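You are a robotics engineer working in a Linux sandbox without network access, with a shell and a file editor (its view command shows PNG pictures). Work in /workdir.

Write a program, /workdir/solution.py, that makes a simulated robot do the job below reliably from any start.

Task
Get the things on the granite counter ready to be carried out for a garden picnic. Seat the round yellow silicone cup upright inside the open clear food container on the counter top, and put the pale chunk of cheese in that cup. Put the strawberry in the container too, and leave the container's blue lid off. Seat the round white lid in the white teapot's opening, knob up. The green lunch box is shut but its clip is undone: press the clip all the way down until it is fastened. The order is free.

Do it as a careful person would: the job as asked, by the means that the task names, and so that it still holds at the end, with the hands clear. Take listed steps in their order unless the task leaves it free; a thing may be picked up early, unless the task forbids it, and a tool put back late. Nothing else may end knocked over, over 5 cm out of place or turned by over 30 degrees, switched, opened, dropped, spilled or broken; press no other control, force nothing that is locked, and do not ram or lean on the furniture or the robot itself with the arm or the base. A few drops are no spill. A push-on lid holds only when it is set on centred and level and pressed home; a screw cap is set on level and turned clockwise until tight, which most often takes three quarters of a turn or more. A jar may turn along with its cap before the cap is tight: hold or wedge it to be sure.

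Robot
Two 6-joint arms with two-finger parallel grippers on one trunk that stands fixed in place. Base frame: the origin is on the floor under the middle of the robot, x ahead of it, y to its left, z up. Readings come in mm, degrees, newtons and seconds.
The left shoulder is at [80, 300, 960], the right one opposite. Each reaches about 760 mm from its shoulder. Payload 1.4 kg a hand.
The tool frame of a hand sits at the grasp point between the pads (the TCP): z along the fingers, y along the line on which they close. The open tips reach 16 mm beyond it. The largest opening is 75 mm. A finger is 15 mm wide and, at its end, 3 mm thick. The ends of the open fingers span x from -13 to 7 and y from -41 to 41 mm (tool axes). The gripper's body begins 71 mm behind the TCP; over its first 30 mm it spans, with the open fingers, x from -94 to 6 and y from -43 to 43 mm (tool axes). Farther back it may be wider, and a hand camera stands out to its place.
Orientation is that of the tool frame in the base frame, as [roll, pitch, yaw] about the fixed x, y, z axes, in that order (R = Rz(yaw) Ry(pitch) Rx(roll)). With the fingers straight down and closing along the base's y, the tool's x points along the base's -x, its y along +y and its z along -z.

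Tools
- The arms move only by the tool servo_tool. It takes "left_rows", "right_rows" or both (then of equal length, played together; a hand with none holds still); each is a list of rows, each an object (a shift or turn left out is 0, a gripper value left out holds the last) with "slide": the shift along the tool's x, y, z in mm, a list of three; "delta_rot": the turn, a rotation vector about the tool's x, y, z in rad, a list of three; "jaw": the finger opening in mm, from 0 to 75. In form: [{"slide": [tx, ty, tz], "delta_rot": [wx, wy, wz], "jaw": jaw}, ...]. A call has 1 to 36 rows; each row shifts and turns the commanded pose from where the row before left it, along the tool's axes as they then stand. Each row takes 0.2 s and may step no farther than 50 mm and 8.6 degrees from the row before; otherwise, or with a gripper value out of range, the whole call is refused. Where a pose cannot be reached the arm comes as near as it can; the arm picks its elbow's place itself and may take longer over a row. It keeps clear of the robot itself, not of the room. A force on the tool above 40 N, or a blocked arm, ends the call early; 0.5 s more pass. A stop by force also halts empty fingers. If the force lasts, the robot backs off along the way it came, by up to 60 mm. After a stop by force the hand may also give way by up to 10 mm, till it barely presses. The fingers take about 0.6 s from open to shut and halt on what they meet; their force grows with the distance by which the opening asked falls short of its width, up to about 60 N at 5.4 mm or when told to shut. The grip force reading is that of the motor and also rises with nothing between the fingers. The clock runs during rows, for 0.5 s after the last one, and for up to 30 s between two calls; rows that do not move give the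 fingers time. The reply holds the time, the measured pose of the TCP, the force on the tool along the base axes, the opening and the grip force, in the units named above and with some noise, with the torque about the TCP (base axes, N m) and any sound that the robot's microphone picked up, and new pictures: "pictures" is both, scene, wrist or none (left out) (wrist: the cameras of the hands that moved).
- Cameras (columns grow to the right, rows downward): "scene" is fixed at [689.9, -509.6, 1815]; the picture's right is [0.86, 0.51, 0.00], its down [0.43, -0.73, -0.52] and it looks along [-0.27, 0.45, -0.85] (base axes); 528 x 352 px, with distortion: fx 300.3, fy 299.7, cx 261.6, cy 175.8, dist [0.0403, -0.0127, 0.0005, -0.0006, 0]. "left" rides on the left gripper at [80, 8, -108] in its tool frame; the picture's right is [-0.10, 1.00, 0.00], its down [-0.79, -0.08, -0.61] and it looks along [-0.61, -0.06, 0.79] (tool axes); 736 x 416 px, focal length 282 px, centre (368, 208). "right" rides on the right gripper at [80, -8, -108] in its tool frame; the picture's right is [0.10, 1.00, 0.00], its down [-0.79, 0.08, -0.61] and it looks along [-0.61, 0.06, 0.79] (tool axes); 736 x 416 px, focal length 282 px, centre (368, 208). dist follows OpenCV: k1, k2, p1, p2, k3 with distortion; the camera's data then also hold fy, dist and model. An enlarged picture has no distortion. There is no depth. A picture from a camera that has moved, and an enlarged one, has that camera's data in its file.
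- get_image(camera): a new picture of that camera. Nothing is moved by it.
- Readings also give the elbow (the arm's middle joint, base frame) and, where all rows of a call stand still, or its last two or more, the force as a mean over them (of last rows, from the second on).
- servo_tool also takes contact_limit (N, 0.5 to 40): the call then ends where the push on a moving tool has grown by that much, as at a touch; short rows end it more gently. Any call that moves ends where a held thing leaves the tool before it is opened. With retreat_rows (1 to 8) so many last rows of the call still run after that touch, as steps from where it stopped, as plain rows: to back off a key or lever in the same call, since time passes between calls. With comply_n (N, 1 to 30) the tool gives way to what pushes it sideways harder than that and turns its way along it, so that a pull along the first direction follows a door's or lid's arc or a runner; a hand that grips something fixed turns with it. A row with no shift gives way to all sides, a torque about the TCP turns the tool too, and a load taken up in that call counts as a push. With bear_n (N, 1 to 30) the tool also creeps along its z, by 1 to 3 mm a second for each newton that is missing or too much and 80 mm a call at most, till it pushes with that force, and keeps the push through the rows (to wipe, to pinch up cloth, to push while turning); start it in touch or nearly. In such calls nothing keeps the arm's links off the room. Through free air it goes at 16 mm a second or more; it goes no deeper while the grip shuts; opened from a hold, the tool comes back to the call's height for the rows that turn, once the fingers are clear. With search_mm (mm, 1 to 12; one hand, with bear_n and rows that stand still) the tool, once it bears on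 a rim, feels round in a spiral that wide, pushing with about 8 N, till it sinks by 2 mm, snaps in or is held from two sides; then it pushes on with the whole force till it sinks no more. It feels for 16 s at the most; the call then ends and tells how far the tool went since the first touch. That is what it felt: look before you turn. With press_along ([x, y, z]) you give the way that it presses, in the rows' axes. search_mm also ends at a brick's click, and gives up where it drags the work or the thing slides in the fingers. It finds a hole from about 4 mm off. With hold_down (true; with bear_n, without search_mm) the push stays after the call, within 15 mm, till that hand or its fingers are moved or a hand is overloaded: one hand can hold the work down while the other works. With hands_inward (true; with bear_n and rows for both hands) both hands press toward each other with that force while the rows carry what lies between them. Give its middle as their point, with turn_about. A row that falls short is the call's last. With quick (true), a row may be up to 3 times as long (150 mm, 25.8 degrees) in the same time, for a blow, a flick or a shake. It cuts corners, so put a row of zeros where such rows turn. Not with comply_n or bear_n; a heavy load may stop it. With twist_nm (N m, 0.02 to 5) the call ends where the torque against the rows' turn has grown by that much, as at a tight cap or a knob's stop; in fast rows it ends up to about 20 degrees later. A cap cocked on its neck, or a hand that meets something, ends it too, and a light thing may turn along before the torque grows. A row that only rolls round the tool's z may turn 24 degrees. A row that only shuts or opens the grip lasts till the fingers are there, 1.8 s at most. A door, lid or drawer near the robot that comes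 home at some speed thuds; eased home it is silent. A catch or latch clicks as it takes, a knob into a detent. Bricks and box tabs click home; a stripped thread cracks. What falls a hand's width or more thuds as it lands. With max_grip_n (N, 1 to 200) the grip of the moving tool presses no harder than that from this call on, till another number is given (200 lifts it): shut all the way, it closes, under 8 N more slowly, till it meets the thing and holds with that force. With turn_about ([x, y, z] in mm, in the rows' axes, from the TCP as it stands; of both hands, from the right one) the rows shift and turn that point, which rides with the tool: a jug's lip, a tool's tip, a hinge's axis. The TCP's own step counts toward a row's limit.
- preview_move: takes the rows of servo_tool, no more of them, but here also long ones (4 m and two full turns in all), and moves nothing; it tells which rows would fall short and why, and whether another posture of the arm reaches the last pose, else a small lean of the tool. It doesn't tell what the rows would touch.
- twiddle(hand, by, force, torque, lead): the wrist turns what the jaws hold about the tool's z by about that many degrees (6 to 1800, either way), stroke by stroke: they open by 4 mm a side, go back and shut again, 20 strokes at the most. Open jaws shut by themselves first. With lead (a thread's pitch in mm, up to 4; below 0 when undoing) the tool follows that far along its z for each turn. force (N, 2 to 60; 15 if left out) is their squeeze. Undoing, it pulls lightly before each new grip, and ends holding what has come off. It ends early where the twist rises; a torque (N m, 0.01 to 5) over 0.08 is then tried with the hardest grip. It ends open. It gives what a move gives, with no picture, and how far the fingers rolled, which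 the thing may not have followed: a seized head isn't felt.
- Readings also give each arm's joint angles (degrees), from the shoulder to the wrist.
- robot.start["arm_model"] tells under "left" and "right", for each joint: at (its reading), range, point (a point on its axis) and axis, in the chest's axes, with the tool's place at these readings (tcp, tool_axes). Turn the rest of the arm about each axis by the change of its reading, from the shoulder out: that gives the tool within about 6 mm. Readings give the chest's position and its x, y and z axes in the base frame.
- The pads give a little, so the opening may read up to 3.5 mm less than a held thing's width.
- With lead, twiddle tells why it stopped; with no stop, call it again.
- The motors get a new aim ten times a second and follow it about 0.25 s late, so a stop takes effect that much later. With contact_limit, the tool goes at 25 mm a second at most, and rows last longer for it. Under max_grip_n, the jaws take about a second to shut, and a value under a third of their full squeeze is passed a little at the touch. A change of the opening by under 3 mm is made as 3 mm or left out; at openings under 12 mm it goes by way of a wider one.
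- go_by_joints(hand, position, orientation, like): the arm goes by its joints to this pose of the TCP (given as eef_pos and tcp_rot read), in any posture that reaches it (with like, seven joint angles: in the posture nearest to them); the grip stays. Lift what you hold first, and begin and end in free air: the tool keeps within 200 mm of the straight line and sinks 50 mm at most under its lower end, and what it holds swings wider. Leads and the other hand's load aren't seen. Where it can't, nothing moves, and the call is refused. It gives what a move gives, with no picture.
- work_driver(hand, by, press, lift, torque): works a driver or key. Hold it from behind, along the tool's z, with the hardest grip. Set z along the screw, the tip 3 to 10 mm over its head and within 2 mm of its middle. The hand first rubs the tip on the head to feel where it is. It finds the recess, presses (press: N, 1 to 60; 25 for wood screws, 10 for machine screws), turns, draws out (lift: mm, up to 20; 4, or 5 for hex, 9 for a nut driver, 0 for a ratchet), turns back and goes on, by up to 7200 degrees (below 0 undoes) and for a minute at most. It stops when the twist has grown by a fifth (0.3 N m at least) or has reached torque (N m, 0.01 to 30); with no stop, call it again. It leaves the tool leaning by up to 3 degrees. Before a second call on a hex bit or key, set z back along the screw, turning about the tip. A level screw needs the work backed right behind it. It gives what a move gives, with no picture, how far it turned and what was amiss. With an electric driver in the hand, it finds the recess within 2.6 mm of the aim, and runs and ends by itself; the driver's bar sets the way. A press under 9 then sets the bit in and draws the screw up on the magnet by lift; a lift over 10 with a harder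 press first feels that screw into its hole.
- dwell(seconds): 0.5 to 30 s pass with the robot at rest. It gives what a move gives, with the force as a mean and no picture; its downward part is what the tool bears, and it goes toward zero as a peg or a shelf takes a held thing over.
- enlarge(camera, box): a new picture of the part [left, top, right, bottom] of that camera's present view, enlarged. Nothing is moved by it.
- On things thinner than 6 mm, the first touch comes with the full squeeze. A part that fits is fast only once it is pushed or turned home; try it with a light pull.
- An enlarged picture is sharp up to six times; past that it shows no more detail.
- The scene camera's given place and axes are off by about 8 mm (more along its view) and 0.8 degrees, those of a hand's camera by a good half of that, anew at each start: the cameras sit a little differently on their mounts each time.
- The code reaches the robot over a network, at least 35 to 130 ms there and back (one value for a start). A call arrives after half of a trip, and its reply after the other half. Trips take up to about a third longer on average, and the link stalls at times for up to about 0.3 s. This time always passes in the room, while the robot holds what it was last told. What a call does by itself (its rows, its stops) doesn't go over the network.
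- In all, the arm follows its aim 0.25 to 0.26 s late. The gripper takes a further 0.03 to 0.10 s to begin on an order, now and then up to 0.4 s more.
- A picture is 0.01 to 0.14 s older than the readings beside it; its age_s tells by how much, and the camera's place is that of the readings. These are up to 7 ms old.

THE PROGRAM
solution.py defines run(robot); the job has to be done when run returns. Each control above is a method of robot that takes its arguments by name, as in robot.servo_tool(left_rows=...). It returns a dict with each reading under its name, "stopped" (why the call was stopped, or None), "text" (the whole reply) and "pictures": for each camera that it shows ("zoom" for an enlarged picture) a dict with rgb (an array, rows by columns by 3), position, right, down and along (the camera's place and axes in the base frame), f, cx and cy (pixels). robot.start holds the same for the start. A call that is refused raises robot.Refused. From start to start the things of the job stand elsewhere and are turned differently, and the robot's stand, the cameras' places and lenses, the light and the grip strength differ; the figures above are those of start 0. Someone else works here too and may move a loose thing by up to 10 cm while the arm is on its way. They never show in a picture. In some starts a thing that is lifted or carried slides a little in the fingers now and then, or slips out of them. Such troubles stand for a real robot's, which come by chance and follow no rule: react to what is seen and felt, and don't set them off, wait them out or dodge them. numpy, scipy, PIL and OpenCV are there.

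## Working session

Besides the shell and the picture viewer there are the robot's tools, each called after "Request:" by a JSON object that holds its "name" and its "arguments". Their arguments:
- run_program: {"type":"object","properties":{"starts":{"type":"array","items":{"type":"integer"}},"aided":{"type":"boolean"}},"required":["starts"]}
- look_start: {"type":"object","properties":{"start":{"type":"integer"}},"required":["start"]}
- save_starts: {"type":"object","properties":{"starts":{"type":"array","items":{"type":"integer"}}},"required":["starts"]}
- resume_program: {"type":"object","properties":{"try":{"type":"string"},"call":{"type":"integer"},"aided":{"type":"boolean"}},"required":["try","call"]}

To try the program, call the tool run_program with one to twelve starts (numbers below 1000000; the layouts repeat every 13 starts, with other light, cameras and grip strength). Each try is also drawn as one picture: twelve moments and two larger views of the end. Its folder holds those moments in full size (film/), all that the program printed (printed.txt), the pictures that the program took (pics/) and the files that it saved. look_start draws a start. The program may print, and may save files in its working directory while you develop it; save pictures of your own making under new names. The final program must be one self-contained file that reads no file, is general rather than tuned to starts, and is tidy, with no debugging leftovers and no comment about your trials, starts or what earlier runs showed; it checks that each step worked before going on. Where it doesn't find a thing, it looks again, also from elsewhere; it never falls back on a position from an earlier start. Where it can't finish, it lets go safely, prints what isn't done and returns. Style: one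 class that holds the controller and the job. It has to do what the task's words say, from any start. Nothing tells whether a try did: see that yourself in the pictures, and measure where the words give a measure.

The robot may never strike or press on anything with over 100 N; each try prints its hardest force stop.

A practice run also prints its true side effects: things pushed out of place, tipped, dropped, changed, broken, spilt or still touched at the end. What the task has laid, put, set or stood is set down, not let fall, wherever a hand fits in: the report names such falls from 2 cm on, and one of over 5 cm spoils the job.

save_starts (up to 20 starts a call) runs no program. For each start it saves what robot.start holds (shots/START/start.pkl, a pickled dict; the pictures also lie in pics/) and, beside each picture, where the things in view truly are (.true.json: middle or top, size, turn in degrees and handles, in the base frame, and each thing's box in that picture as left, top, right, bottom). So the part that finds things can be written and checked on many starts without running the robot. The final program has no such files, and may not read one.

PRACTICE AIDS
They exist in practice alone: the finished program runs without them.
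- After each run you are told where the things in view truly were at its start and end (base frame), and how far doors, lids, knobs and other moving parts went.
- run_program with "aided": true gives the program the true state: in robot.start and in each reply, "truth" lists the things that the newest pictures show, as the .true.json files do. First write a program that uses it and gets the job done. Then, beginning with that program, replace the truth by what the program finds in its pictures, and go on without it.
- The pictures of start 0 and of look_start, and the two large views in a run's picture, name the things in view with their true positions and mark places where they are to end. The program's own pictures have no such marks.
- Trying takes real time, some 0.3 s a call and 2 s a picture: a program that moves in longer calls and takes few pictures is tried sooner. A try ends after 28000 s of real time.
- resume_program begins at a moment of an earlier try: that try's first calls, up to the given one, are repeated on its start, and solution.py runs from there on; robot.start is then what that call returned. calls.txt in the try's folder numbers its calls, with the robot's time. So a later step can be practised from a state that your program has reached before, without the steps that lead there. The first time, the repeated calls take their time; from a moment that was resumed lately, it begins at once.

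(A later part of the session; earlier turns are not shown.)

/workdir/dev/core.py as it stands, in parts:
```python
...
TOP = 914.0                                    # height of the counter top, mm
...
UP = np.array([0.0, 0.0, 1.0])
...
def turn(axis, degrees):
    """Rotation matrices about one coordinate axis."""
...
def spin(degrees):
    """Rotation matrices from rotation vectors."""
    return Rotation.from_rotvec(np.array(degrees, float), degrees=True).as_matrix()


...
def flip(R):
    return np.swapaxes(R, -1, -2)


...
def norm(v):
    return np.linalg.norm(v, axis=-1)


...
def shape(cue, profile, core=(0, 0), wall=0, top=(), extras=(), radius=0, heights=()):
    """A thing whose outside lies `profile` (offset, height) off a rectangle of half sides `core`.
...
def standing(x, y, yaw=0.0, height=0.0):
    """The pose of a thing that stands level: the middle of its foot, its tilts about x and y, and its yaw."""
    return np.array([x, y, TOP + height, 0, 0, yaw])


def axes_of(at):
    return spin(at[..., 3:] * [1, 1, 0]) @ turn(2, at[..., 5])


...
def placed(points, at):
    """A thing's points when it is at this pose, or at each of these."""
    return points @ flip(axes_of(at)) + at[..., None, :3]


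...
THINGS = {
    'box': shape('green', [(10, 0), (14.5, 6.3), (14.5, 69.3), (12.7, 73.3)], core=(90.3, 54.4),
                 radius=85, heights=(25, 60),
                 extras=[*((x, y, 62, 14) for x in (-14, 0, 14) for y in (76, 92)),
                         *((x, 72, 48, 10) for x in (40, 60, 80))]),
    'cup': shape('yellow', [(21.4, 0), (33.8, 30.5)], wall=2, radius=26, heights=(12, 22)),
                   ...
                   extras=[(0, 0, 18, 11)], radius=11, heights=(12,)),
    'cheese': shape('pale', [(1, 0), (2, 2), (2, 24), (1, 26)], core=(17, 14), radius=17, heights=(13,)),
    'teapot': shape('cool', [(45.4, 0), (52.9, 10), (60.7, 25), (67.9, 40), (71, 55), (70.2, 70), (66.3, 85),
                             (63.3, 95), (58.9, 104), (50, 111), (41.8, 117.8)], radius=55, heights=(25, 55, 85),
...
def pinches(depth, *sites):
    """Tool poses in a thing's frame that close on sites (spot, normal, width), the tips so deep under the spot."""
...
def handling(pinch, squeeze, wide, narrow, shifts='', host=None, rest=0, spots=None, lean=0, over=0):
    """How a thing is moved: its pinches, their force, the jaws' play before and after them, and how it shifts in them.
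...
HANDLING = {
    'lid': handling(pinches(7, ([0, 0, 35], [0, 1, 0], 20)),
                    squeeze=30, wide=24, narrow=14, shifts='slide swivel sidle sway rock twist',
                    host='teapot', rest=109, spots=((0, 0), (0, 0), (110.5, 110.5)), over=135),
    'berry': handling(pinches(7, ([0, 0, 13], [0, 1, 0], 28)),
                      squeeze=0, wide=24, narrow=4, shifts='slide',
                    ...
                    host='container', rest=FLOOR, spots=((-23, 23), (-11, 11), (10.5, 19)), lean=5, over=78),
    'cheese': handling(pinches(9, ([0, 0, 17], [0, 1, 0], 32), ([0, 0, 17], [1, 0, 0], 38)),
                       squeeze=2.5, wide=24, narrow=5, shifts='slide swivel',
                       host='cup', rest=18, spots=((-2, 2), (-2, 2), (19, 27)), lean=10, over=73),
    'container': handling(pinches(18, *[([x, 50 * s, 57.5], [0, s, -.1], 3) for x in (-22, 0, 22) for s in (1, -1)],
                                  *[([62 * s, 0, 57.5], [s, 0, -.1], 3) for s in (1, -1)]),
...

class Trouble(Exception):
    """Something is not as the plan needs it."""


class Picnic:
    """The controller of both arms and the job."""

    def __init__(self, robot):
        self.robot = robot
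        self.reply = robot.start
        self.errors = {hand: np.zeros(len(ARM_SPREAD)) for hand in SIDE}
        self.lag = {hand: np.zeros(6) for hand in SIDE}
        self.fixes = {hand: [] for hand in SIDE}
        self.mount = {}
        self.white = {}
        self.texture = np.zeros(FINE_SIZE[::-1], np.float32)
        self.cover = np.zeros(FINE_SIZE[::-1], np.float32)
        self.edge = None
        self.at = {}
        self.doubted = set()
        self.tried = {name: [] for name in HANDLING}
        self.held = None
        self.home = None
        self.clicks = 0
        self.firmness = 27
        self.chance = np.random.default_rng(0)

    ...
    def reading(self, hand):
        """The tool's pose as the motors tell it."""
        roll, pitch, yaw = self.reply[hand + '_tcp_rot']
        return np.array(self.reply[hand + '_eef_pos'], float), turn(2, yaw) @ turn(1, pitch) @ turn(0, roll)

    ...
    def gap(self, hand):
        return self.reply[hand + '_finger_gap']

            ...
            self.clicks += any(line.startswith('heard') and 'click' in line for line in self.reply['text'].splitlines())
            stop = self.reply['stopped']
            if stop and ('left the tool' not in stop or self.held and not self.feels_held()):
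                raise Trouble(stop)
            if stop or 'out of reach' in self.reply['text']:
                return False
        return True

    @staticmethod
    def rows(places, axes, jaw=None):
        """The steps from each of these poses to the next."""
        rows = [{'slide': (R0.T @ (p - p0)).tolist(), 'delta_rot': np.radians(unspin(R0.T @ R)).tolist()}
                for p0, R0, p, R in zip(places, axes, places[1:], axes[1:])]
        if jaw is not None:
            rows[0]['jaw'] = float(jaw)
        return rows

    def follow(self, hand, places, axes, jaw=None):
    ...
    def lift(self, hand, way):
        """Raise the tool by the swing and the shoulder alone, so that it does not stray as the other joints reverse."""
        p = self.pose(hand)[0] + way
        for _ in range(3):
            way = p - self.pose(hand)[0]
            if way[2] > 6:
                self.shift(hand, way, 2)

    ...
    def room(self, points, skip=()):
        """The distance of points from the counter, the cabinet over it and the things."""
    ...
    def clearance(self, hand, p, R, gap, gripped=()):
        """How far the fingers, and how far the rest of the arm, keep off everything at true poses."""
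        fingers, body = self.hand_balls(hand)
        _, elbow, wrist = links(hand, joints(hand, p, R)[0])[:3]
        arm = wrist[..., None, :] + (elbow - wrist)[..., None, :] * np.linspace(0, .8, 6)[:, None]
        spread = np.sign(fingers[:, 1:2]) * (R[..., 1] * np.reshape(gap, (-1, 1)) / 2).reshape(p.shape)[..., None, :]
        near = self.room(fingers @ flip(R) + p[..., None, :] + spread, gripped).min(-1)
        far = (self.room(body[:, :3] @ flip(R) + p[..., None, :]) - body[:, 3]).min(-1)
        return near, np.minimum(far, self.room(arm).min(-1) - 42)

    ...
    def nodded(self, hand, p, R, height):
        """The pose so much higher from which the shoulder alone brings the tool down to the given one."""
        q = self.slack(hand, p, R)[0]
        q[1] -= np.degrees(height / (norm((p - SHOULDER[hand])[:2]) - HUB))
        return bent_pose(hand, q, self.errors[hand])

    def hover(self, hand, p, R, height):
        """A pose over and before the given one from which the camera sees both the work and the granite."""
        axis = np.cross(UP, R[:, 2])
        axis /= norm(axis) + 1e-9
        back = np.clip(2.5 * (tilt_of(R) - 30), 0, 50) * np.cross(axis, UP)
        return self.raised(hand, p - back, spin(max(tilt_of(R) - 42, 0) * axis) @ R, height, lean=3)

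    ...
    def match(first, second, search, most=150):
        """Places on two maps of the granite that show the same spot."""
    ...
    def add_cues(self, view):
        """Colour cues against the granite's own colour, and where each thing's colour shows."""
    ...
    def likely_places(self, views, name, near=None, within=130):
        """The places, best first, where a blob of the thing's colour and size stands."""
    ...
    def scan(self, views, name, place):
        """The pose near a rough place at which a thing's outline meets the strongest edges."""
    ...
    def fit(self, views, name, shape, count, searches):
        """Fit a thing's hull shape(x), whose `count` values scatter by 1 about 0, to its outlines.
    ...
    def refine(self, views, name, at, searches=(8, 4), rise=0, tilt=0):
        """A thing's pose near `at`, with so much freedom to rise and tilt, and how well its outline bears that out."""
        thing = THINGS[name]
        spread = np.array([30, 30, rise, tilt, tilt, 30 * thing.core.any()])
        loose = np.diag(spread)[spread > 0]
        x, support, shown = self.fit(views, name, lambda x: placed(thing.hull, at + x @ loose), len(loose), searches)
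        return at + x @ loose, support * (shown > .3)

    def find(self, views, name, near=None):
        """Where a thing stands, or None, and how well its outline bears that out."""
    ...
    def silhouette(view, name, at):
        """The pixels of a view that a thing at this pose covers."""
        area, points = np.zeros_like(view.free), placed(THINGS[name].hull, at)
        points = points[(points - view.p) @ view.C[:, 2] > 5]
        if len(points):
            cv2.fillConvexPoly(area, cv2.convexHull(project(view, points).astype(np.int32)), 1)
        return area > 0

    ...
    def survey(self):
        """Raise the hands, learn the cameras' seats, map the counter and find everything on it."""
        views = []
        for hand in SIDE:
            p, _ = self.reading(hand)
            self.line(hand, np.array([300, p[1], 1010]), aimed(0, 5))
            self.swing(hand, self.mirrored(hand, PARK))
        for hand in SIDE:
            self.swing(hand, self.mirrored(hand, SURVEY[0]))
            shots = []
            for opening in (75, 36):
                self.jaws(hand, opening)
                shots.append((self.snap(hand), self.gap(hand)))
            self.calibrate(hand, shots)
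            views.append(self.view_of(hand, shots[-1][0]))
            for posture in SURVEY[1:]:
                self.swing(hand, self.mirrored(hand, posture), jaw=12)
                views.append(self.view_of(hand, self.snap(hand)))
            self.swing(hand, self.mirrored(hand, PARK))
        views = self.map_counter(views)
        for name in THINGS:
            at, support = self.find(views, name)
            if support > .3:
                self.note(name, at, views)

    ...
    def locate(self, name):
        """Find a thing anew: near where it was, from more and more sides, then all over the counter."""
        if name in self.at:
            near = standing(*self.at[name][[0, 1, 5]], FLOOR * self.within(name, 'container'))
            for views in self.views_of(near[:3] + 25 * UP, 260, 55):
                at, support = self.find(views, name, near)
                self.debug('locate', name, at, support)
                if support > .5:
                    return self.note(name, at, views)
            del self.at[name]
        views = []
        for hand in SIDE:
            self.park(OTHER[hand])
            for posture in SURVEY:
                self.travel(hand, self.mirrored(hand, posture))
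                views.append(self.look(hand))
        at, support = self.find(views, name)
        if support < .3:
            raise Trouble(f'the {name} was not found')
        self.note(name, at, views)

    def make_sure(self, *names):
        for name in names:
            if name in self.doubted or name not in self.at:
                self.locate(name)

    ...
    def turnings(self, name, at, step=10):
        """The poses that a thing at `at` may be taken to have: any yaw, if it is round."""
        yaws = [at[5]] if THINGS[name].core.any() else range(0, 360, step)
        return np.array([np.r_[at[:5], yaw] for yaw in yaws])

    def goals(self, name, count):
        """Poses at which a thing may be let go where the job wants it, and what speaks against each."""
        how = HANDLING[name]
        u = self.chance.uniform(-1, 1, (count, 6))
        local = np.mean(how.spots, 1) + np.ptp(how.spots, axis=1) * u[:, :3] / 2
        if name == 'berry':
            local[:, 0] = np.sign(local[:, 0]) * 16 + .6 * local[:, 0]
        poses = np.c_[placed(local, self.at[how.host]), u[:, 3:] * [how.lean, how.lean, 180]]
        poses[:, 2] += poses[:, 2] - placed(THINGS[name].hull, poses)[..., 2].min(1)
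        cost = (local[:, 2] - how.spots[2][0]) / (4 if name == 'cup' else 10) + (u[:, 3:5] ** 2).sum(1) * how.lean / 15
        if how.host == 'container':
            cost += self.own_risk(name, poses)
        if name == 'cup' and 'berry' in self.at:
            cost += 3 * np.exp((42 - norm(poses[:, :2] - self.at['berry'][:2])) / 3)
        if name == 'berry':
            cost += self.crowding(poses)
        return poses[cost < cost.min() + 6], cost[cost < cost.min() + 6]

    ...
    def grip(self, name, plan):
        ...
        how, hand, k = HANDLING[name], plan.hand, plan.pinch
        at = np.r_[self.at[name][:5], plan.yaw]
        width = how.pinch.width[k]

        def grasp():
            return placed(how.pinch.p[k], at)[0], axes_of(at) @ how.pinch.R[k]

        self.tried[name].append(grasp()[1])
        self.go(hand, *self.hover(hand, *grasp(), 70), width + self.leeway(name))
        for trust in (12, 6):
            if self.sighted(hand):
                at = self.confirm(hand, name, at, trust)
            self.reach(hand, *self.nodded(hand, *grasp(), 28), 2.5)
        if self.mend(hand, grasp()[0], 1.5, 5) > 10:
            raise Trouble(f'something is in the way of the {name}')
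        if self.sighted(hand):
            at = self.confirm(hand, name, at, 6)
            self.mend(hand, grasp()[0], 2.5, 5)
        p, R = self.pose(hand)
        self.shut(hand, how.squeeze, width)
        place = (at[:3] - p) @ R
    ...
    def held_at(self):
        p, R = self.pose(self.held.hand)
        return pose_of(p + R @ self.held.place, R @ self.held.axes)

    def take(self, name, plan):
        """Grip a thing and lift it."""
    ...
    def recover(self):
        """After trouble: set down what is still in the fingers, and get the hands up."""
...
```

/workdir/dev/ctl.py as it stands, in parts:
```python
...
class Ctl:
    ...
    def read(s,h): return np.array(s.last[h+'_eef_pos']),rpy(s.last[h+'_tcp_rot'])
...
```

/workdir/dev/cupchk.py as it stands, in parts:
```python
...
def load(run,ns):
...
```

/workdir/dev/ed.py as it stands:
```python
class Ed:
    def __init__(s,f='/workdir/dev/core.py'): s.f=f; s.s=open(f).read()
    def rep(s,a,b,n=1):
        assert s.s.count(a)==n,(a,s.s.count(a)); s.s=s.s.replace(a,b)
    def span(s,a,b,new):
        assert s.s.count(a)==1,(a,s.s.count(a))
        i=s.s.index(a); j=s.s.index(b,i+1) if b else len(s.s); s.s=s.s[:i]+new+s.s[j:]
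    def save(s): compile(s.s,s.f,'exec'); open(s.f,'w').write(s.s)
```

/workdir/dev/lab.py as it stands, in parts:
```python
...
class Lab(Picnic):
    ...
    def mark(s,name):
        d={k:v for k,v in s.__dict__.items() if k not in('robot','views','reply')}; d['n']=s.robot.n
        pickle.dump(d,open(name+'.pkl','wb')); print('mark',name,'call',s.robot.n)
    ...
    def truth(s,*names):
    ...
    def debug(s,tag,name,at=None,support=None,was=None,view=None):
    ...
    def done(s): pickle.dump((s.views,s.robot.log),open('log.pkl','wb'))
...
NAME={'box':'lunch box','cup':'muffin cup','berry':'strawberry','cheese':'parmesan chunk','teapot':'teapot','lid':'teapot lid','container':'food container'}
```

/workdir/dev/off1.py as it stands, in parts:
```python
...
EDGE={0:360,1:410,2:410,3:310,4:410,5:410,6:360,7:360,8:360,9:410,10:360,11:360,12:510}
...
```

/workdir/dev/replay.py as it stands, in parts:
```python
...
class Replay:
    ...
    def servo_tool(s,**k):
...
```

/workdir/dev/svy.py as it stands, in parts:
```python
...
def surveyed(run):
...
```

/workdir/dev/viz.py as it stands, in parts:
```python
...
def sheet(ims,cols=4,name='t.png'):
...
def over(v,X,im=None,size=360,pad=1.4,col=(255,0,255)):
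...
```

```bash
cd /workdir && for s in 072_start68 072_start74 076_start70 078_start84 078_start85; do echo == $s; grep -B3 -A7 "^TROUBLE stopped" runs/$s/log.txt | cut -c1-175; done
```

```text
== 072_start68
   take lid [ 415.9 -224.1  933.6] [  0.   0. 350.] d [ 3.3  0.8 -0.4] sup 0.54 fill 0.41 TRUE [ 419. -221.  934.] -2.0 0
   shut lid gap 18.8 29.3 TRUE [ 419. -221.  934.] -2.0 0
 [46] !! stopped in row 6 (right hand): the held thing left the tool; the commanded pose is now the measured one [0.8 0.3 1.7]
TROUBLE stopped in row 6 (right hand): the held thing left the tool; the commanded pose is now the measured one
 [50] look right 200 moved [ 3.5 -1.2  3.8] at [ 581.2 -227.3 1038. ] tilt 44
   locate teapot [ 677.2 -244.6  972.9] [  0.   0. 303.] d [ 0.2 -0.2  0. ] sup 0.85 TRUE [ 679. -236.  973.] -53.0 0
 [52] look right 297 moved [-0.7 -0.9 -0.4] at [ 307.8 -243.1 1060.9] tilt 19
   locate lid [ 363.9 -218.9  934. ] [  0.   0. -10.] d [ 9.6 -5.9  0. ] sup 0.96 TRUE [ 371. -215.  934.] -7.0 0
lid namespace(risk=np.float64(1.7025391256572089), hand='right', pinch=np.int64(25), yaw=np.float64(160.0), goal=array([ 677.2, -244.6, 1024.5,    0. ,    0. , -175.2]))
 [54] look right 414 moved [-1.6  0.1 -0.7] at [ 307.7 -198.9 1024.7] tilt 41
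   take lid [ 363.8 -218.9  934. ] [  0.   0. 160.] d [-0.1 -0.   0. ] sup 0.73 fill 0.86 TRUE [ 371. -215.  934.] -7.0 0
== 072_start74
   take cheese [ 554.4 -133.   927. ] [  0.    0.  113.2] d [0.9 0.8 0. ] sup 0.77 fill 0.78 TRUE [ 550. -133.  927.] 112.0 0
   shut cheese gap 37.7 5.9 TRUE [ 550. -133.  927.] 111.0 0
 [159] !! stopped in row 5 (right hand): the held thing left the tool; the commanded pose is now the measured one [-3.8 -1.4 -1.5]
TROUBLE stopped in row 5 (right hand): the held thing left the tool; the commanded pose is now the measured one
 [162] look right 306 moved [ 0.9 -0.2  0.7] at [ 513.9  -63.5 1058. ] tilt 35
   locate cup [592.7 -42.1 933.2] [  0.   0. 174.] d [-1.  -0.7  0. ] sup 0.71 TRUE [592. -41. 934.] 19.0 0
 [164] look right 252 moved [-0.2  0.1 -0.1] at [ 547.9  -44.4 1002.6] tilt 25
   check container [579.3 -28.7 942.8] [ 0.  0. -1.] d [ 0.3 -0.3  0. ] sup 0.90 TRUE [577. -28. 943.] 179.0 0
   check cheese [593.1 -42.3 949. ] [  0.    0.  113.2] d [38.4 90.9 22. ] sup 0.00 fill 0.00 TRUE [ 553. -132.  927.] 113.0 0
 [167] look left 318 moved [ 0.1 -0.5  0.3] at [ 555.5   30.5 1041.7] tilt 42
   check container [579.1 -28.6 942.8] [ 0.  0. -1.] d [-0.2  0.1  0. ] sup 0.80 TRUE [577. -28. 943.] 179.0 0
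== 076_start70
   take cup [603.2  23.2 938.8] [-26.3  -1.  250. ] d [0. 0. 0.] sup 0.00 fill 0.00 TRUE [601.  27. 941.] 11.0 26
   shut cup gap 2.9 9.3 TRUE [615.  35. 934.] 1.0 0
 [173] !! stopped in row 6 (left hand): the held thing left the tool; the commanded pose is now the measured one [-2.7  1.6 -0.8]
TROUBLE stopped in row 6 (left hand): the held thing left the tool; the commanded pose is now the measured one
 [175] look left 363 moved [0.4 0.1 0.1] at [ 550.4   96.6 1061.5] tilt 39
   locate container [626.8  40.1 942.8] [ 0.  0. -5.] d [15.9 -5.8  0. ] sup 0.69 TRUE [628.  42. 943.] 174.0 0
 [177] look left 285 moved [-0.1 -0.   0.1] at [ 596.9   65.8 1012.5] tilt 33
   check container [626.5  40.3 942.8] [ 0.   0.  -5.9] d [-0.2  0.2  0. ] sup 0.86 TRUE [628.  42. 943.] 174.0 0
   check cup [609.8  29.6 933.2] [   0.     0.  -133.2] d [ 2.5 14.3  4. ] sup 0.67 fill 0.94 TRUE [611.  32. 934.] 0.0 0
   check free cup [610.3  30.1 930.8] [   0.1    0.6 -133.2] d [ 2.9 14.8  1.6] sup 0.93 TRUE [611.  32. 934.] 0.0 0
None
== 078_start84
   take cheese [418.   52.9 927. ] [  0.   0. 164.] d [ 0.1 -0.2  0. ] sup 0.73 fill 0.86 TRUE [415.  53. 927.] 166.0 0
   shut cheese gap 31.9 3.2 TRUE [415.  54. 927.] 166.0 0
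 [168] !! stopped in row 5 (left hand): the held thing left the tool; the commanded pose is now the measured one [ 1.2 -2.1  0.4]
TROUBLE stopped in row 5 (left hand): the held thing left the tool; the commanded pose is now the measured one
 [171] look left 374 moved [0.3 0.  0.1] at [ 518.7   94.9 1063.3] tilt 40
   locate cup [578.8  40.8 933.2] [   0.     0.  -131.1] d [0.1 0.3 0. ] sup 0.88 TRUE [575.  41. 934.] -9.0 1
 [173] look left 328 moved [0.3 0.5 0. ] at [ 380.5   92.8 1058.2] tilt 29
   locate cheese [418.1  53.8 927. ] [  0.    0.  164.1] d [-2.7  0.8  0. ] sup 0.73 TRUE [416.  54. 927.] 166.0 0
cheese namespace(risk=np.float64(0.6903477274397503), hand='left', pinch=np.int64(15), yaw=np.float64(164.09059893264418), goal=array([579. ,  41.6, 938.8,  -1.6,  -2.6, 166.3
 [175] look left 365 moved [ 0.1 -0.  -0.2] at [ 396.7   63.1 1014.4] tilt 35
   take cheese [418.6  54.4 927. ] [  0.    0.  165.7] d [0.5 0.6 0. ] sup 0.78 fill 0.92 TRUE [416.  54. 927.] 166.0 0
== 078_start85
   in hand lid [ 457.4 -309.7  969.5] [-0.3 -4.3  0.2] d [ 0.9  0.4 -0.7] sup 0.55 fill 0.60 gap 19.2 26.6 TRUE [ 449. -310.  970.] 178.0 5
   put risk 0.26388256267887256 [  0.    0.  110.5]
 [61] !! stopped in row 7 (right hand): the held thing left the tool; the commanded pose is now the measured one [ 0.  -0.1  0.2]
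TROUBLE stopped in row 7 (right hand): the held thing left the tool; the commanded pose is now the measured one
 [63] look right 285 moved [ 0.2 -0.1 -0.3] at [ 561.  -232.8 1034.3] tilt 43
   locate teapot [ 652.9 -266.   972.9] [  0.   0. 303.] d [0.  0.3 0. ] sup 0.74 TRUE [ 646. -264.  973.] -55.0 0
 [65] look right 188 moved [ 0.4 -0.1  0.3] at [ 456.6 -256.8 1037.2] tilt 39
   locate lid [ 484.4 -381.8  934. ] [0.  0.  1.3] d [-51.5 -84.7   0. ] sup 0.58 TRUE [ 479. -383.  934.] 178.0 0
lid namespace(risk=np.float64(0.563158516536704), hand='right', pinch=np.int64(22), yaw=np.float64(350.0), goal=array([ 652.9, -266. , 1024.5,   -0. ,    0. ,    2.9]))
 [67] look right 276 moved [-0.1  0.3  0.1] at [ 425.8 -371.  1027. ] tilt 41
   take lid [ 484.7 -381.6  934. ] [  0.   0. 350.] d [0.2 0.2 0. ] sup 0.55 fill 0.74 TRUE [ 479. -383.  934.] 178.0 0
```

```bash
cd /workdir/dev && cat > edgestat.py <<'E'
from off1 import *
import re
for f in sorted(glob.glob('/workdir/runs/078_start*/log.pkl')):
    V,L=pickle.load(open(f,'rb')); st=int(f.split('start')[1].split('/')[0]); txt=open(f[:-3]+'txt').read().split('\n')
    spans=[]; n=0; cur=None
    for l in txt:
        m=re.match(r' \[(\d+)\]',l)
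        if m: n=int(m[1])
        if l.startswith('   shut '): cur=(l.split()[1],n)
        if cur and (l.startswith('   down ') or l.startswith('TROUBLE')): spans.append((*cur,n)); cur=None
    s=''
    for name,a,b in spans:
        xs=[]; zs=[]; tsum=0; prev=None
        for n,call,kw,r in L:
            if a<n<=b and call=='servo_tool' and prev is not None:
                h='left' if 'left_rows' in kw else 'right'
                ro,pi,ya=prev[h+'_tcp_rot']; p=np.array(prev[h+'_eef_pos'],float); R=turn(2,ya)@turn(1,pi)@turn(0,ro)
                for row in kw[h+'_rows']:
                    p=p+R@row.get('slide',[0,0,0]); R=R@spin(np.degrees(row.get('delta_rot',[0,0,0]))); xs.append((p+R@[0,0,12])[0]); zs.append(p[2]-914)
            prev=r
        xs=np.array(xs)-EDGE[st%13]
        s+=f' {name} {xs[0]:.0f}>{xs.min():.0f} h{max(zs):.0f};'
    print(st,st%13,s)
E
python3 edgestat.py
```

```text
Traceback (most recent call last):
  File "/workdir/dev/edgestat.py", line 17, in <module>
    ro,pi,ya=prev[h+'_tcp_rot']; p=np.array(prev[h+'_eef_pos'],float); R=turn(2,ya)@turn(1,pi)@turn(0,ro)
             ~~~~^^^^^^^^^^^^^^
KeyError: 'right_tcp_rot'
```

```bash
cd /workdir/dev && sed -i "s/^            prev=r$/            prev=r if 'left_tcp_rot' in r else prev/" edgestat.py && python3 edgestat.py
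```

```text
79 1  lid 70>56 h193; berry 30>30 h124; cup 212>29 h85; cup 68>63 h169; cheese 102>97 h126;
80 2  lid 29>21 h181; berry 152>-64 h189; cup 44>43 h157; cheese 25>25 h158;
81 3  lid 141>139 h216; berry 163>162 h127; cup 220>212 h140; cheese 214>208 h131;
82 4  lid 25>13 h194; berry 105>101 h119; cup 95>89 h130; cheese 27>22 h122;
83 5  lid 98>-64 h214; berry 47>47 h122; cup 165>148 h139; cheese 50>45 h124;
84 6  lid 120>66 h192; berry 53>53 h118; cup 308>152 h135; cheese 58>58 h66; cheese 59>55 h122;
85 7  lid 98>88 h196; lid 125>122 h230; berry 49>46 h115; cup 173>142 h159; cheese 100>96 h145;
86 8  lid 151>97 h193; berry 64>61 h117; cup 154>140 h140; cheese 44>42 h117;
87 9  lid 57>42 h200; berry 62>59 h127; cup 170>139 h127; cheese 145>128 h161;
88 10  lid 111>60 h195; berry 69>69 h115; cup 256>155 h129; cheese 63>58 h154;
89 11  lid 49>36 h186; berry 62>61 h112; cup 170>166 h155; cheese 169>169 h144;
90 12  lid 28>16 h217; berry 124>14 h80; berry 44>33 h113; cup 49>27 h87; cup 34>22 h130; cheese 21>17 h108;
```

Request:
{"name": "run_program", "arguments": {"starts": [111], "aided": true}}

```text
start 111: the program ran to its end; ended at 131 s after 68 calls; force stops 0; side effects: none; picture: runs/081_start111/film.png
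truly, at the start (base frame, mm): muffin cup middle [557.0, 131.0, 930.0], turned -97.0 degrees; food container middle [550.0, -13.0, 943.0], turned -90.0 degrees; parmesan chunk middle [451.0, -68.0, 927.0], turned 146.0 degrees; strawberry middle [409.0, 111.0, 928.0], turned 90.0 degrees; teapot lid middle [452.0, -312.0, 934.0], turned 179.0 degrees; teapot middle [646.0, -264.0, 973.0], turned -55.0 degrees; lunch box clip middle [489.0, 297.0, 976.0], turned to 90.0 degrees (shut 0.0, open 90.0); dishwasher start button middle [376.0, -275.0, 835.0], slid to -0.0 (shut 0.0, open 3.0); lunch box middle [576.0, 297.0, 936.0], turned -90.0 degrees; lunch box lid middle [577.0, 299.0, 982.0], turned to -0.0 degrees (shut 0.0, open 105.0); narrow cabinet drawer middle [581.0, 437.0, 775.0], slid to 0.0 (shut 0.0, open 400.0)
truly, at the end (base frame, mm): muffin cup middle [557.0, 131.0, 930.0], turned -97.0 degrees; food container middle [550.0, -13.0, 943.0], turned -90.0 degrees; parmesan chunk middle [451.0, -68.0, 927.0], turned 146.0 degrees; teapot lid middle [650.0, -266.0, 1043.0], turned 180.0 degrees; teapot middle [646.0, -264.0, 973.0], turned -55.0 degrees; lunch box clip middle [489.0, 297.0, 976.0], turned to 90.0 degrees (shut 0.0, open 90.0); lunch box lid middle [577.0, 299.0, 982.0], turned to -0.0 degrees (shut 0.0, open 105.0); lid middle [720.0, -13.0, 919.0], turned -90.0 degrees; lunch box middle [576.0, 297.0, 936.0], turned -90.0 degrees; garbage disposal switch middle [987.0, -180.0, 1081.0], turned to -24.0 degrees (shut -24.0, open 24.0)
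truly, parts that move: lunch box clip turns from 0 (shut) to 90 (open) degrees: 90 at the start, 90 to 90 on the way, 90 at the end; dishwasher start button slides from 0 (shut) to 3 (open) mm: -0 at the start, -0 to -0 on the way, -0 at the end; lunch box lid turns from 0 (shut) to 105 (open) degrees: -0 at the start, -0 to -0 on the way, -0 at the end; narrow cabinet drawer slides from 0 (shut) to 400 (open) mm: 0 at the start, 0 to 0 on the way, 0 at the end; garbage disposal switch turns from -24 (shut) to 24 (open) degrees: -24 at the start, -24 to -24 on the way, -24 at the end
```

```bash
cd /workdir && cat runs/081_start111/log.txt | cut -c1-170
```

```text
mark surveyed call 32
lid namespace(risk=np.float64(0.5967817940804094), hand='right', pinch=np.int64(22), yaw=np.float64(0.0), goal=array([ 653.2, -265.6, 1024.5,   -0. ,   -0. ,    2.9]))
 [34] look right 265 moved [-1.5 -0.2 -0.5] at [ 396.3 -314.9 1027.3] tilt 40
   take lid [ 457.7 -311.5  934. ] [0. 0. 0.] d [-0.1  0.1  0. ] sup 0.62 fill 0.76 TRUE [ 452. -312.  934.] 179.0 0
 [37] look right 219 moved [ 0.3  0.4 -0.3] at [ 449.4 -310.9  982.6] tilt 59
   take lid [ 458.2 -311.2  934. ] [0. 0. 0.] d [0.5 0.2 0. ] sup 0.42 fill 0.30 TRUE [ 452. -312.  934.] 179.0 0
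 [42] look right 138 moved [-0.3  0.1 -0.2] at [ 451.9 -310.6  956.6] tilt 55
   take lid [ 459.1 -311.   934. ] [0. 0. 0.] d [0.9 0.3 0. ] sup 0.34 fill 0.14 TRUE [ 452. -312.  934.] 179.0 0
   shut lid gap 18.9 26.7 TRUE [ 452. -312.  934.] 179.0 0
 [45] look right 298 moved [ 0.1 -0.1  0.2] at [ 450.2 -311.2  987.3] tilt 59
   hold [-0.6  0.   2.   0.1  0.6 -0.3  0. ]
   in hand lid [ 460.2 -311.2  964.8] [-0.5 -4.1  0. ] d [ 1.7 -0.2 -0.5] sup 0.45 fill 0.24 gap 18.9 26.8 TRUE [ 452. -312.  965.] 179.0 5
   put risk 0.2665925551433729 [  0.    0.  110.5]
 [47] look right 167 moved [ 0.4 -0.1 -1.1] at [ 587.2 -271.9 1113.1] tilt 45
   hold [ 0.2 -0.1 -0.5  0.1  0.8  0.1  0. ]
   in hand lid [ 590.4 -271.8 1089. ] [-0.5 11.3  2. ] d [-1.1 -0.1  0.3] sup 0.66 fill 0.29 gap 18.9 26.1 TRUE [ 583. -273. 1090.] -179.0 10
   host teapot [ 654.4 -266.2  972.9] [  0.   0. 309.] d [ 1.1 -0.6  0. ] sup 0.76 fill 0.90 gap 18.9 26.1 TRUE [ 646. -264.  973.] -55.0 0
 [50] look right 147 moved [-0.4 -0.   0.1] at [ 639.4 -267.  1090. ] tilt 58
   hold [ 0.2  0.1  0.3 -0.1 -0.2 -0.1  0. ]
   in hand lid [ 648.4 -266.4 1067.1] [ 0.3 -2.4  2.3] d [ 0.3  0.1 -0.3] sup 0.65 fill 0.23 gap 18.9 26.4 TRUE [ 641. -268. 1068.] -179.0 4
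   host teapot [ 764.6 -312.1  972.9] [  0.   0. 309.] d [111.4 -46.5   0. ] sup 0.11 fill 0.68 gap 18.9 26.4 TRUE [ 646. -264.  973.] -55.0 0
 [53] look right 137 moved [ 0.  -0.  -0.2] at [ 643.2 -266.5 1080.8] tilt 58
   hold [ 0.2 -0.1 -0.8 -0.4 -2.   0.1  0. ]
   in hand lid [ 651.7 -265.9 1058. ] [ 0.6 -3.6  2.6] d [0.6 0.2 0.3] sup 0.66 fill 0.23 gap 18.9 26.3 TRUE [ 644. -267. 1059.] -179.0 3
   host teapot [ 655.5 -265.9  972.9] [  0.   0. 309.] d [ 2.3 -0.2  0. ] sup 0.00 fill 0.81 gap 18.9 26.3 TRUE [ 646. -264.  973.] -55.0 0
   sunk 2.9488815319447212
   down lid [ 658.5 -264.2 1041.5] [-0.3 -3.8  1.9] d [ 6.6  1.3 -2.9] sup 0.00 gap 18.9 26.6 TRUE [ 651. -266. 1043.] 180.0 0
 [66] look right 181 moved [0.  0.2 0.4] at [ 594.3 -267.9 1114. ] tilt 52
   check teapot [ 654.1 -266.1  972.6] [  0.   0. 309.] d [ 0.9 -0.4 -0.3] sup 0.00 TRUE [ 646. -264.  973.] -55.0 0
 [68] look right 165 moved [0.1 0.3 0.2] at [ 601.  -227.7 1093.9] tilt 55
   check teapot [ 653.3 -265.8  973.6] [  0.   0. 309.] d [ 0.  -0.2  0.7] sup 0.54 TRUE [ 646. -264.  973.] -55.0 0
   check lid [ 655.1 -265.4 1043. ] [1.2 0.4 0. ] d [1.8 0.6 0. ] sup 0.67 fill 0.46 TRUE [ 650. -266. 1043.] 180.0 0
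None
```

```bash
cd /workdir && cat > solution.py <<'E'
import sys
sys.path.insert(0,'/workdir/dev')
from lab import *
def run(robot):
    out=sys.stdout; sys.stdout=open('log.txt','w',buffering=1)
    c=Lab(robot,'/workdir/runs/081_start111/surveyed.pkl')
    try:
        for name in ('cup',)*6+('lid',)*4+('cheese',)*2:
            try:
                c.make_sure(name)
                plan=c.plan(name,*c.goals(name,600)) if name!='cheese' else c.plan(name,c.turnings(name,c.at[name]),0)
                c.tried[name]=[]
                c.take(name,plan); h=plan.hand; at=c.held_at(); p,R=c.reading(h)
                way=c.chance.normal(size=3)*[1,1,0]; way[0]=abs(way[0]); way=way/norm(way)*3+[0,0,4]
                rows=[{'slide':(R.T@way).tolist()} for _ in range(6)]; rows[1]['jaw']=c.gap(h)+(5 if name!='cup' else 9)
                c.robot.servo_tool(**{h+'_rows':rows}); c.reply=c.robot.servo_tool(**{h+'_rows':[{'jaw':c.gap(h)+15},{},{}]})
                c.held=None; c.at[name]=standing(*at[[0,1,5]]); c.mark('drop%d'%c.robot.n)
                c.lift(h,50*UP); c.locate(name)
                print('DROP',name,'from',at[2]-TOP,'moved',c.at[name][:2]-at[:2]); c.truth(NAME[name])
            except Trouble as t:
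                print('TROUBLE',t); c.truth(NAME[name]); c.recover(); c.doubted.add(name)
    finally:
        c.done(); sys.stdout.close(); sys.stdout=out
E
grep -n "NAME" dev/lab.py | head -3
```

```text
47:        T=[a for a in s.robot.log[-1][3].get('truth',[]) if a['name']==NAME[name]]
62:NAME={'box':'lunch box','cup':'muffin cup','berry':'strawberry','cheese':'parmesan chunk','teapot':'teapot','lid':'teapot lid','container':'food container'}
```

Request:
{"name": "resume_program", "arguments": {"try": "081_start111", "call": 32, "aided": true}}

```text
start 111: the program ran to its end; ended at 666 s after 296 calls; force stops 0; side effects: muffin cup tipped; picture: runs/082_start111/film.png
truly, at the start (base frame, mm): muffin cup middle [557.0, 131.0, 930.0], turned -97.0 degrees; food container middle [550.0, -13.0, 943.0], turned -90.0 degrees; parmesan chunk middle [451.0, -68.0, 927.0], turned 146.0 degrees; strawberry middle [409.0, 111.0, 928.0], turned 90.0 degrees; teapot lid middle [452.0, -312.0, 934.0], turned 179.0 degrees; teapot middle [646.0, -264.0, 973.0], turned -55.0 degrees; lunch box clip middle [489.0, 297.0, 976.0], turned to 90.0 degrees (shut 0.0, open 90.0); dishwasher start button middle [376.0, -275.0, 835.0], slid to -0.0 (shut 0.0, open 3.0); lunch box middle [576.0, 297.0, 936.0], turned -90.0 degrees; lunch box lid middle [577.0, 299.0, 982.0], turned to -0.0 degrees (shut 0.0, open 105.0); narrow cabinet drawer middle [581.0, 437.0, 775.0], slid to 0.0 (shut 0.0, open 400.0)
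truly, at the end (base frame, mm): muffin cup middle [526.0, 153.0, 940.0], turned -102.0 degrees; food container middle [550.0, -13.0, 943.0], turned -90.0 degrees; parmesan chunk middle [427.0, -61.0, 933.0], turned 169.0 degrees; strawberry middle [409.0, 111.0, 928.0], turned 90.0 degrees; teapot lid middle [437.0, -307.0, 934.0], turned 178.0 degrees; teapot middle [722.0, -305.0, 973.0], turned -55.0 degrees; lunch box clip middle [489.0, 297.0, 976.0], turned to 90.0 degrees (shut 0.0, open 90.0); lunch box lid middle [578.0, 299.0, 982.0], turned to -0.0 degrees (shut 0.0, open 105.0); lunch box middle [577.0, 297.0, 936.0], turned -90.0 degrees; lid middle [720.0, -13.0, 919.0], turned -90.0 degrees
truly, parts that move: lunch box clip turns from 0 (shut) to 90 (open) degrees: 90 at the start, 90 to 90 on the way, 90 at the end; dishwasher start button slides from 0 (shut) to 3 (open) mm: -0 at the start, -0 to -0 on the way, -0 at the end; lunch box lid turns from 0 (shut) to 105 (open) degrees: -0 at the start, -0 to -0 on the way, -0 at the end; narrow cabinet drawer slides from 0 (shut) to 400 (open) mm: 0 at the start, 0 to 0 on the way, 0 at the end; dishwasher door turns from 0 (shut) to 88 (open) degrees: 0 at the start, 0 to 0 on the way, 0 at the end
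```

```bash
cd /workdir && grep "DROP\|TROUBLE\|truth\|locate\|mark" runs/082_start111/log.txt | cut -c1-170
```

```text
mark drop48 call 48
   locate cup [561.2 143.4 929.2] [  0.    0.  148.7] d [ 2.3 13.4  0. ] sup 0.68 TRUE [559. 143. 930.] -103.0 0
DROP cup from 36.8037389381758 moved [ 2.3 13.4]
   truth muffin cup [559.0, 143.0, 930.0] -103.0 0 
mark drop66 call 66
   locate cup [558.2 146.4 929.2] [  0.    0.  156.9] d [-0.   7.7  0. ] sup 0.89 TRUE [555. 145. 930.] -95.0 0
DROP cup from 41.9771796102101 moved [-0.   7.7]
   truth muffin cup [555.0, 145.0, 930.0] -95.0 0 
mark drop84 call 84
   locate cup [525.4 159.8 929.2] [  0.    0.  147.8] d [-32.8  18.1   0. ] sup 0.29 TRUE [526. 153. 940.] -102.0 69
   locate cup [526.5 154.8 929.2] [  0.    0.  147.8] d [-31.7  13.2   0. ] sup 0.24 TRUE [526. 153. 940.] -102.0 69
   locate cup [525.7 158.1 929.2] [  0.    0.  147.8] d [-32.5  16.5   0. ] sup 0.15 TRUE [526. 153. 940.] -102.0 69
TROUBLE the cup was not found
   truth muffin cup [526.0, 153.0, 940.0] -102.0 69 
TROUBLE the cup was not found
   truth muffin cup [526.0, 153.0, 940.0] -102.0 69 
TROUBLE the cup was not found
   truth muffin cup [526.0, 153.0, 940.0] -102.0 69 
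TROUBLE the cup was not found
   truth muffin cup [526.0, 153.0, 940.0] -102.0 69 
mark drop194 call 194
   locate lid [ 450.6 -310.6  934. ] [ 0.   0.  -0.2] d [-10.3   0.3   0. ] sup 0.77 TRUE [ 445. -311.  934.] 179.0 0
DROP lid from 37.328733354683436 moved [-10.3   0.3]
   truth teapot lid [445.0, -311.0, 934.0] 179.0 0 
mark drop214 call 214
   locate lid [ 453.4 -309.2  934. ] [  0.    0.  -30.1] d [-5.   5.8  0. ] sup 0.47 TRUE [ 448. -309.  934.] 179.0 0
   locate lid [ 453.7 -308.9  934. ] [  0.    0.  -30.1] d [-4.8  6.1  0. ] sup 0.62 TRUE [ 448. -309.  934.] 179.0 0
DROP lid from 35.0741351925094 moved [-4.8  6.1]
   truth teapot lid [448.0, -309.0, 934.0] 179.0 0 
mark drop232 call 232
   locate lid [ 446.5 -306.9  934. ] [ 0.  0. 10.] d [-10.9  -1.    0. ] sup 0.77 TRUE [ 441. -307.  934.] 178.0 0
DROP lid from 34.898665230534334 moved [-10.9  -1. ]
   truth teapot lid [441.0, -307.0, 934.0] 178.0 0 
mark drop252 call 252
   locate lid [ 442.6 -306.7  934. ] [  0.    0.  -20.1] d [-6.  -0.1  0. ] sup 0.41 TRUE [ 437. -307.  934.] 178.0 0
   locate lid [ 442.8 -306.7  934. ] [  0.    0.  -20.1] d [-5.8 -0.1  0. ] sup 0.58 TRUE [ 437. -307.  934.] 178.0 0
DROP lid from 34.56096732727099 moved [-5.8 -0.1]
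   truth teapot lid [437.0, -307.0, 934.0] 178.0 0 
mark drop273 call 273
   locate cheese [436.2 -56.9 927. ] [ 0.   0.  69.9] d [-21.8  10.1   0. ] sup 0.30 TRUE [427. -61. 933.] 169.0 90
   locate cheese [436.3 -57.1 927. ] [ 0.   0.  72.7] d [-21.7   9.9   0. ] sup 0.25 TRUE [427. -61. 933.] 169.0 90
   locate cheese [433.8 -56.4 927. ] [ 0.   0.  85.7] d [-24.2  10.6   0. ] sup 0.22 TRUE [427. -61. 933.] 169.0 90
TROUBLE the cheese was not found
   truth parmesan chunk [427.0, -61.0, 933.0] 169.0 90 
TROUBLE the cheese was not found
   truth parmesan chunk [427.0, -61.0, 933.0] 169.0 90 
```

```bash
cd /workdir/dev && cp core.py core_v14.py && grep -n "THINGS\|HANDLING" core.py | awk '{print length($0)-index($0,":"), $0}' | awk '$1>108' | cut -c1-150; grep -c "THINGS\|HANDLING" core.py; grep -n "look\|locate" ../runs/082_start111/log.txt | sed -n '/\[8[5-9]\]/,+6p;/\[27[4-9]\]/,+6p' | cut -c1-140
```

```text
37
42: [87] look left 391 moved [-0.1  0.1 -0.2] at [ 495.  154. 1065.] tilt 31
43:   locate cup [525.4 159.8 929.2] [  0.    0.  147.8] d [-32.8  18.1   0. ] sup 0.29 TRUE [526. 153. 940.] -102.0 69
44: [89] look left 334 moved [-0.1 -0.  -0.5] at [ 524.2  229.1 1033.5] tilt 48
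45:   locate cup [526.5 154.8 929.2] [  0.    0.  147.8] d [-31.7  13.2   0. ] sup 0.24 TRUE [526. 153. 940.] -102.0 69
46: [92] look right 206 moved [-0.8 -0.2 -1.7] at [ 491.    76.4 1053.3] tilt 34
47:   locate cup [525.7 158.1 929.2] [  0.    0.  147.8] d [-32.5  16.5   0. ] sup 0.15 TRUE [526. 153. 940.] -102.0 69
48: [95] look left 334 moved [-0.2 -0.  -0.3] at [ 391.   271.1 1109.2] tilt 21
171: [278] look right 290 moved [ 0.1 -0.5  0.1] at [ 426.7 -137.5 1064.6] tilt 34
172:   locate cheese [436.2 -56.9 927. ] [ 0.   0.  69.9] d [-21.8  10.1   0. ] sup 0.30 TRUE [427. -61. 933.] 169.0 90
173: [281] look left 324 moved [-0.   0.4 -0.2] at [ 443.9   21.6 1043. ] tilt 43
174:   locate cheese [436.3 -57.1 927. ] [ 0.   0.  72.7] d [-21.7   9.9   0. ] sup 0.25 TRUE [427. -61. 933.] 169.0 90
175: [284] look right 284 moved [ 0.3 -0.3  0.4] at [ 416.2 -130.1 1068.5] tilt 24
176:   locate cheese [433.8 -56.4 927. ] [ 0.   0.  85.7] d [-24.2  10.6   0. ] sup 0.22 TRUE [427. -61. 933.] 169.0 90
177: [287] look left 308 moved [ 0.  -0.3 -0.1] at [ 388.2  270.5 1106.2] tilt 20
```

```bash
cd /workdir/dev && cat > /tmp/p2.py <<'E'
from ed import Ed
import re
s=open('core.py').read()
a=s.index('class Picnic:')
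s=s[:a]+s[a:].replace('THINGS[','self.shapes[').replace('HANDLING[','self.handling[')
open('core.py','w').write(s)
e=Ed()
e.rep('''    'cheese': shape('pale', [(1, 0), (2, 2), (2, 24), (1, 26)], core=(17, 14), radius=17, heights=(13,)),
''','')
e.rep('''    'cheese': handling(pinches(9, ([0, 0, 17], [0, 1, 0], 32), ([0, 0, 17], [1, 0, 0], 38)),
                       squeeze=2.5, wide=24, narrow=5, shifts='slide swivel',
                       host='cup', rest=18, spots=((-2, 2), (-2, 2), (19, 27)), lean=10, over=73),
''','')
e.rep('''class Trouble(Exception):''','''def chunk(length, width, height):
    """The shape and the handling of the cheese as it rests on a side of this length and width."""
    spot, rest = [0, 0, height - 9], 44 - height
    return (shape('pale', [(1, 0), (2, 2), (2, height - 2), (1, height)], core=(length / 2 - 2, width / 2 - 2),
                  radius=17, heights=(height / 2,)),
            handling(pinches(9, (spot, [0, 1, 0], width), (spot, [1, 0, 0], length)),
                     squeeze=2.5, wide=24, narrow=5, shifts='slide swivel',
                     host='cup', rest=rest, spots=((-2, 2), (-2, 2), (rest + 1, rest + 9)), lean=10, over=73))


CHEESE = chunk(38, 32, 26), chunk(38, 26, 32), chunk(32, 26, 38)


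class Trouble(Exception):''')
e.rep('''        self.at = {}
        self.doubted = set()
        self.tried = {name: [] for name in HANDLING}
''','''        self.shapes, self.handling = dict(THINGS, cheese=CHEESE[0][0]), dict(HANDLING, cheese=CHEESE[0][1])
        self.at = {}
        self.doubted = set()
        self.tried = {name: [] for name in self.handling}
''')
e.rep('''        for name in THINGS:
            at, support = self.find(views, name)''','''        for name in ('box', 'cup', 'berry', 'cheese', 'teapot', 'lid', 'container'):
            at, support = self.find(views, name)''')
e.rep('''    @staticmethod
    def silhouette(view, name, at):''','''    def lying_cup(self, views, place):
        """The pose near a rough place that fits the cup best if it lies on its side, and how well."""
        def lying(x, y, heading):
            return np.r_[[x, y, TOP] + turn(2, heading) @ [-14, 0, 20], turn(2, heading) @ [0, 68, 0]]

        hull, fits = self.shapes['cup'].hull, []
        for heading in range(0, 360, 30):
            guess = np.r_[place, heading]
            x, support, shown = self.fit(views, 'cup', lambda x: placed(hull, lying(*guess + 30 * x)), 3, (14, 8, 4))
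            fits.append((lying(*guess + 30 * x), support * (shown > .3)))
        return max(fits, key=lambda fit: fit[1])

    def tumbled_cheese(self, views, place):
        """The pose near a rough place that fits the cheese best on any of its sides; a good fit settles that side."""
        was, fits = (self.shapes['cheese'], self.handling['cheese']), []
        for side in CHEESE:
            self.shapes['cheese'] = side[0]
            fits.append((*self.refine(views, 'cheese', self.scan(views, 'cheese', place), (10, 5)), side))
        at, support, side = max(fits, key=lambda fit: fit[1])
        self.shapes['cheese'], self.handling['cheese'] = side if support > .5 else was
        return at, support

    def find_anyhow(self, views, name, near=None):
        """Like `find`, for a thing that may have fallen over."""
        found = self.find(views, name, near)
        fallen = {'cup': self.lying_cup, 'cheese': self.tumbled_cheese}.get(name)
        if fallen and found[1] < .5 and len(views) > 1:
            for place in self.likely_places(views, name, near):
                at, support = fallen(views, place)
                if support > .5:
                    return at, support
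        return found

    def silhouette(self, view, name, at):''')
e.rep('''                at, support = self.find(views, name, near)
                self.debug('locate', name, at, support)''','''                at, support = self.find_anyhow(views, name, near)
                self.debug('locate', name, at, support)''')
e.rep('''        at, support = self.find(views, name)
        if support < .3:''','''        at, support = self.find_anyhow(views, name)
        if support < .3:''')
e.rep('''        near = self.room(fingers @ flip(R) + p[..., None, :] + spread, gripped).min(-1)
''','''        fingers = fingers @ flip(R) + p[..., None, :] + spread
        near = np.minimum(self.room(fingers, gripped), 8 * (fingers[..., 2] - TOP)).min(-1)
''')
e.rep('''        def grasp():
            return placed(how.pinch.p[k], at)[0], axes_of(at) @ how.pinch.R[k]
''','''        def grasp(aside=0):
            A = axes_of(at)
            return placed(how.pinch.p[k], at)[0] + aside * A[:, 2] * [1, 1, 0], A @ how.pinch.R[k]
''')
e.rep('self.hover(hand, *grasp(), 70)','self.hover(hand, *grasp(30), 70)')
e.rep('self.nodded(hand, *grasp(), 28)','self.nodded(hand, *grasp(30), 28)')
e.save()
s=open('lab.py').read()
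s=s.replace("if k not in('robot','views','reply')}","if k not in('robot','views','reply','shapes','handling')}").replace("THINGS[name].hull","s.shapes[name].hull")
open('lab.py','w').write(s)
E
PYTHONPATH=. python3 /tmp/p2.py; awk 'length>120 && !/#dev/ {print FNR": "$0}' core.py
cat > fall1.py <<'E'
from viz import *
V,L=pickle.load(open('/workdir/runs/082_start111/log.pkl','rb'))
def load(ns):
    vs=[]; c=Picnic(SimpleNamespace(start={})); c.edge=360
    for n in ns:
        v=SimpleNamespace(**[d for d in V if d['n']==n][0]); c.white[v.hand]=v.white; c.at=dict(v.at); c.add_cues(v); vs.append(v)
    return c,vs
ims=[]
for name,ns in (('cup',(87,89)),('cup',(87,89,92)),('cheese',(278,281)),('cheese',(278,281,284))):
    c,vs=load(ns); t=time.time(); near=c.at[name]
    at,sup=c.find_anyhow(vs,name,near); print(name,ns,at,round(sup,2),c.shapes[name].core,'t',round(time.time()-t,1))
    if name=='cheese':
        for side in CHEESE:
            c.shapes[name]=side[0]; print('   ',side[0].core,c.refine(vs,name,c.scan(vs,name,at[:2]),(10,5)))
    if len(ns)==3:
        for v in vs: ims.append(over(v,placed(c.shapes[name].hull,at),size=300))
for name,a,b in (('cup',93,122),('cheese',285,320)):
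    ns=[d['n'] for d in V if a<=d['n']<=b][:10]; c,vs=load(ns); c.at.pop(name,0); t=time.time()
    print('global',name,len(ns),c.find_anyhow(vs,name),c.shapes[name].core,round(time.time()-t,1))
sheet(ims,3)
E
python3 fall1.py
```

```text
cup (87, 89) [546.  150.7 934.  -19.2 -65.2   0. ] 0.78 [0 0] t 1.0
cup (87, 89, 92) [546.1 150.6 934.  -19.  -65.3   0. ] 0.77 [0 0] t 1.1
cheese (278, 281) [432.3 -60.2 914.    0.    0.   72.2] 0.65 [14. 11.] t 0.2
    [17. 14.] (array([436.2, -56.9, 914. ,   0. ,   0. ,  72. ]), np.float64(0.37118269652569125))
    [17. 11.] (array([433.2, -59. , 914. ,   0. ,   0. ,  63. ]), np.float64(0.2858853540452462))
    [14. 11.] (array([432.4, -60.2, 914. ,   0. ,   0. ,  71.9]), np.float64(0.6074964427333716))
cheese (278, 281, 284) [432.6 -60.2 914.    0.    0.   71.2] 0.67 [14. 11.] t 0.3
    [17. 14.] (array([433.6, -56.2, 914. ,   0. ,   0. ,  87.4]), np.float64(0.2986351209480542))
    [17. 11.] (array([433.4, -59.3, 914. ,   0. ,   0. ,  71.4]), np.float64(0.3509354505156468))
    [14. 11.] (array([432.5, -60.3, 914. ,   0. ,   0. ,  71.2]), np.float64(0.6676529067221804))
global cup 10 (array([546. , 150.7, 934. , -15.5, -66.2,   0. ]), np.float64(0.6538910441888969)) [0 0] 2.0
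global cheese 10 (array([432.4, -60.3, 914. ,   0. ,   0. ,  75.1]), np.float64(0.5829839808335576)) [14. 11.] 1.5
```

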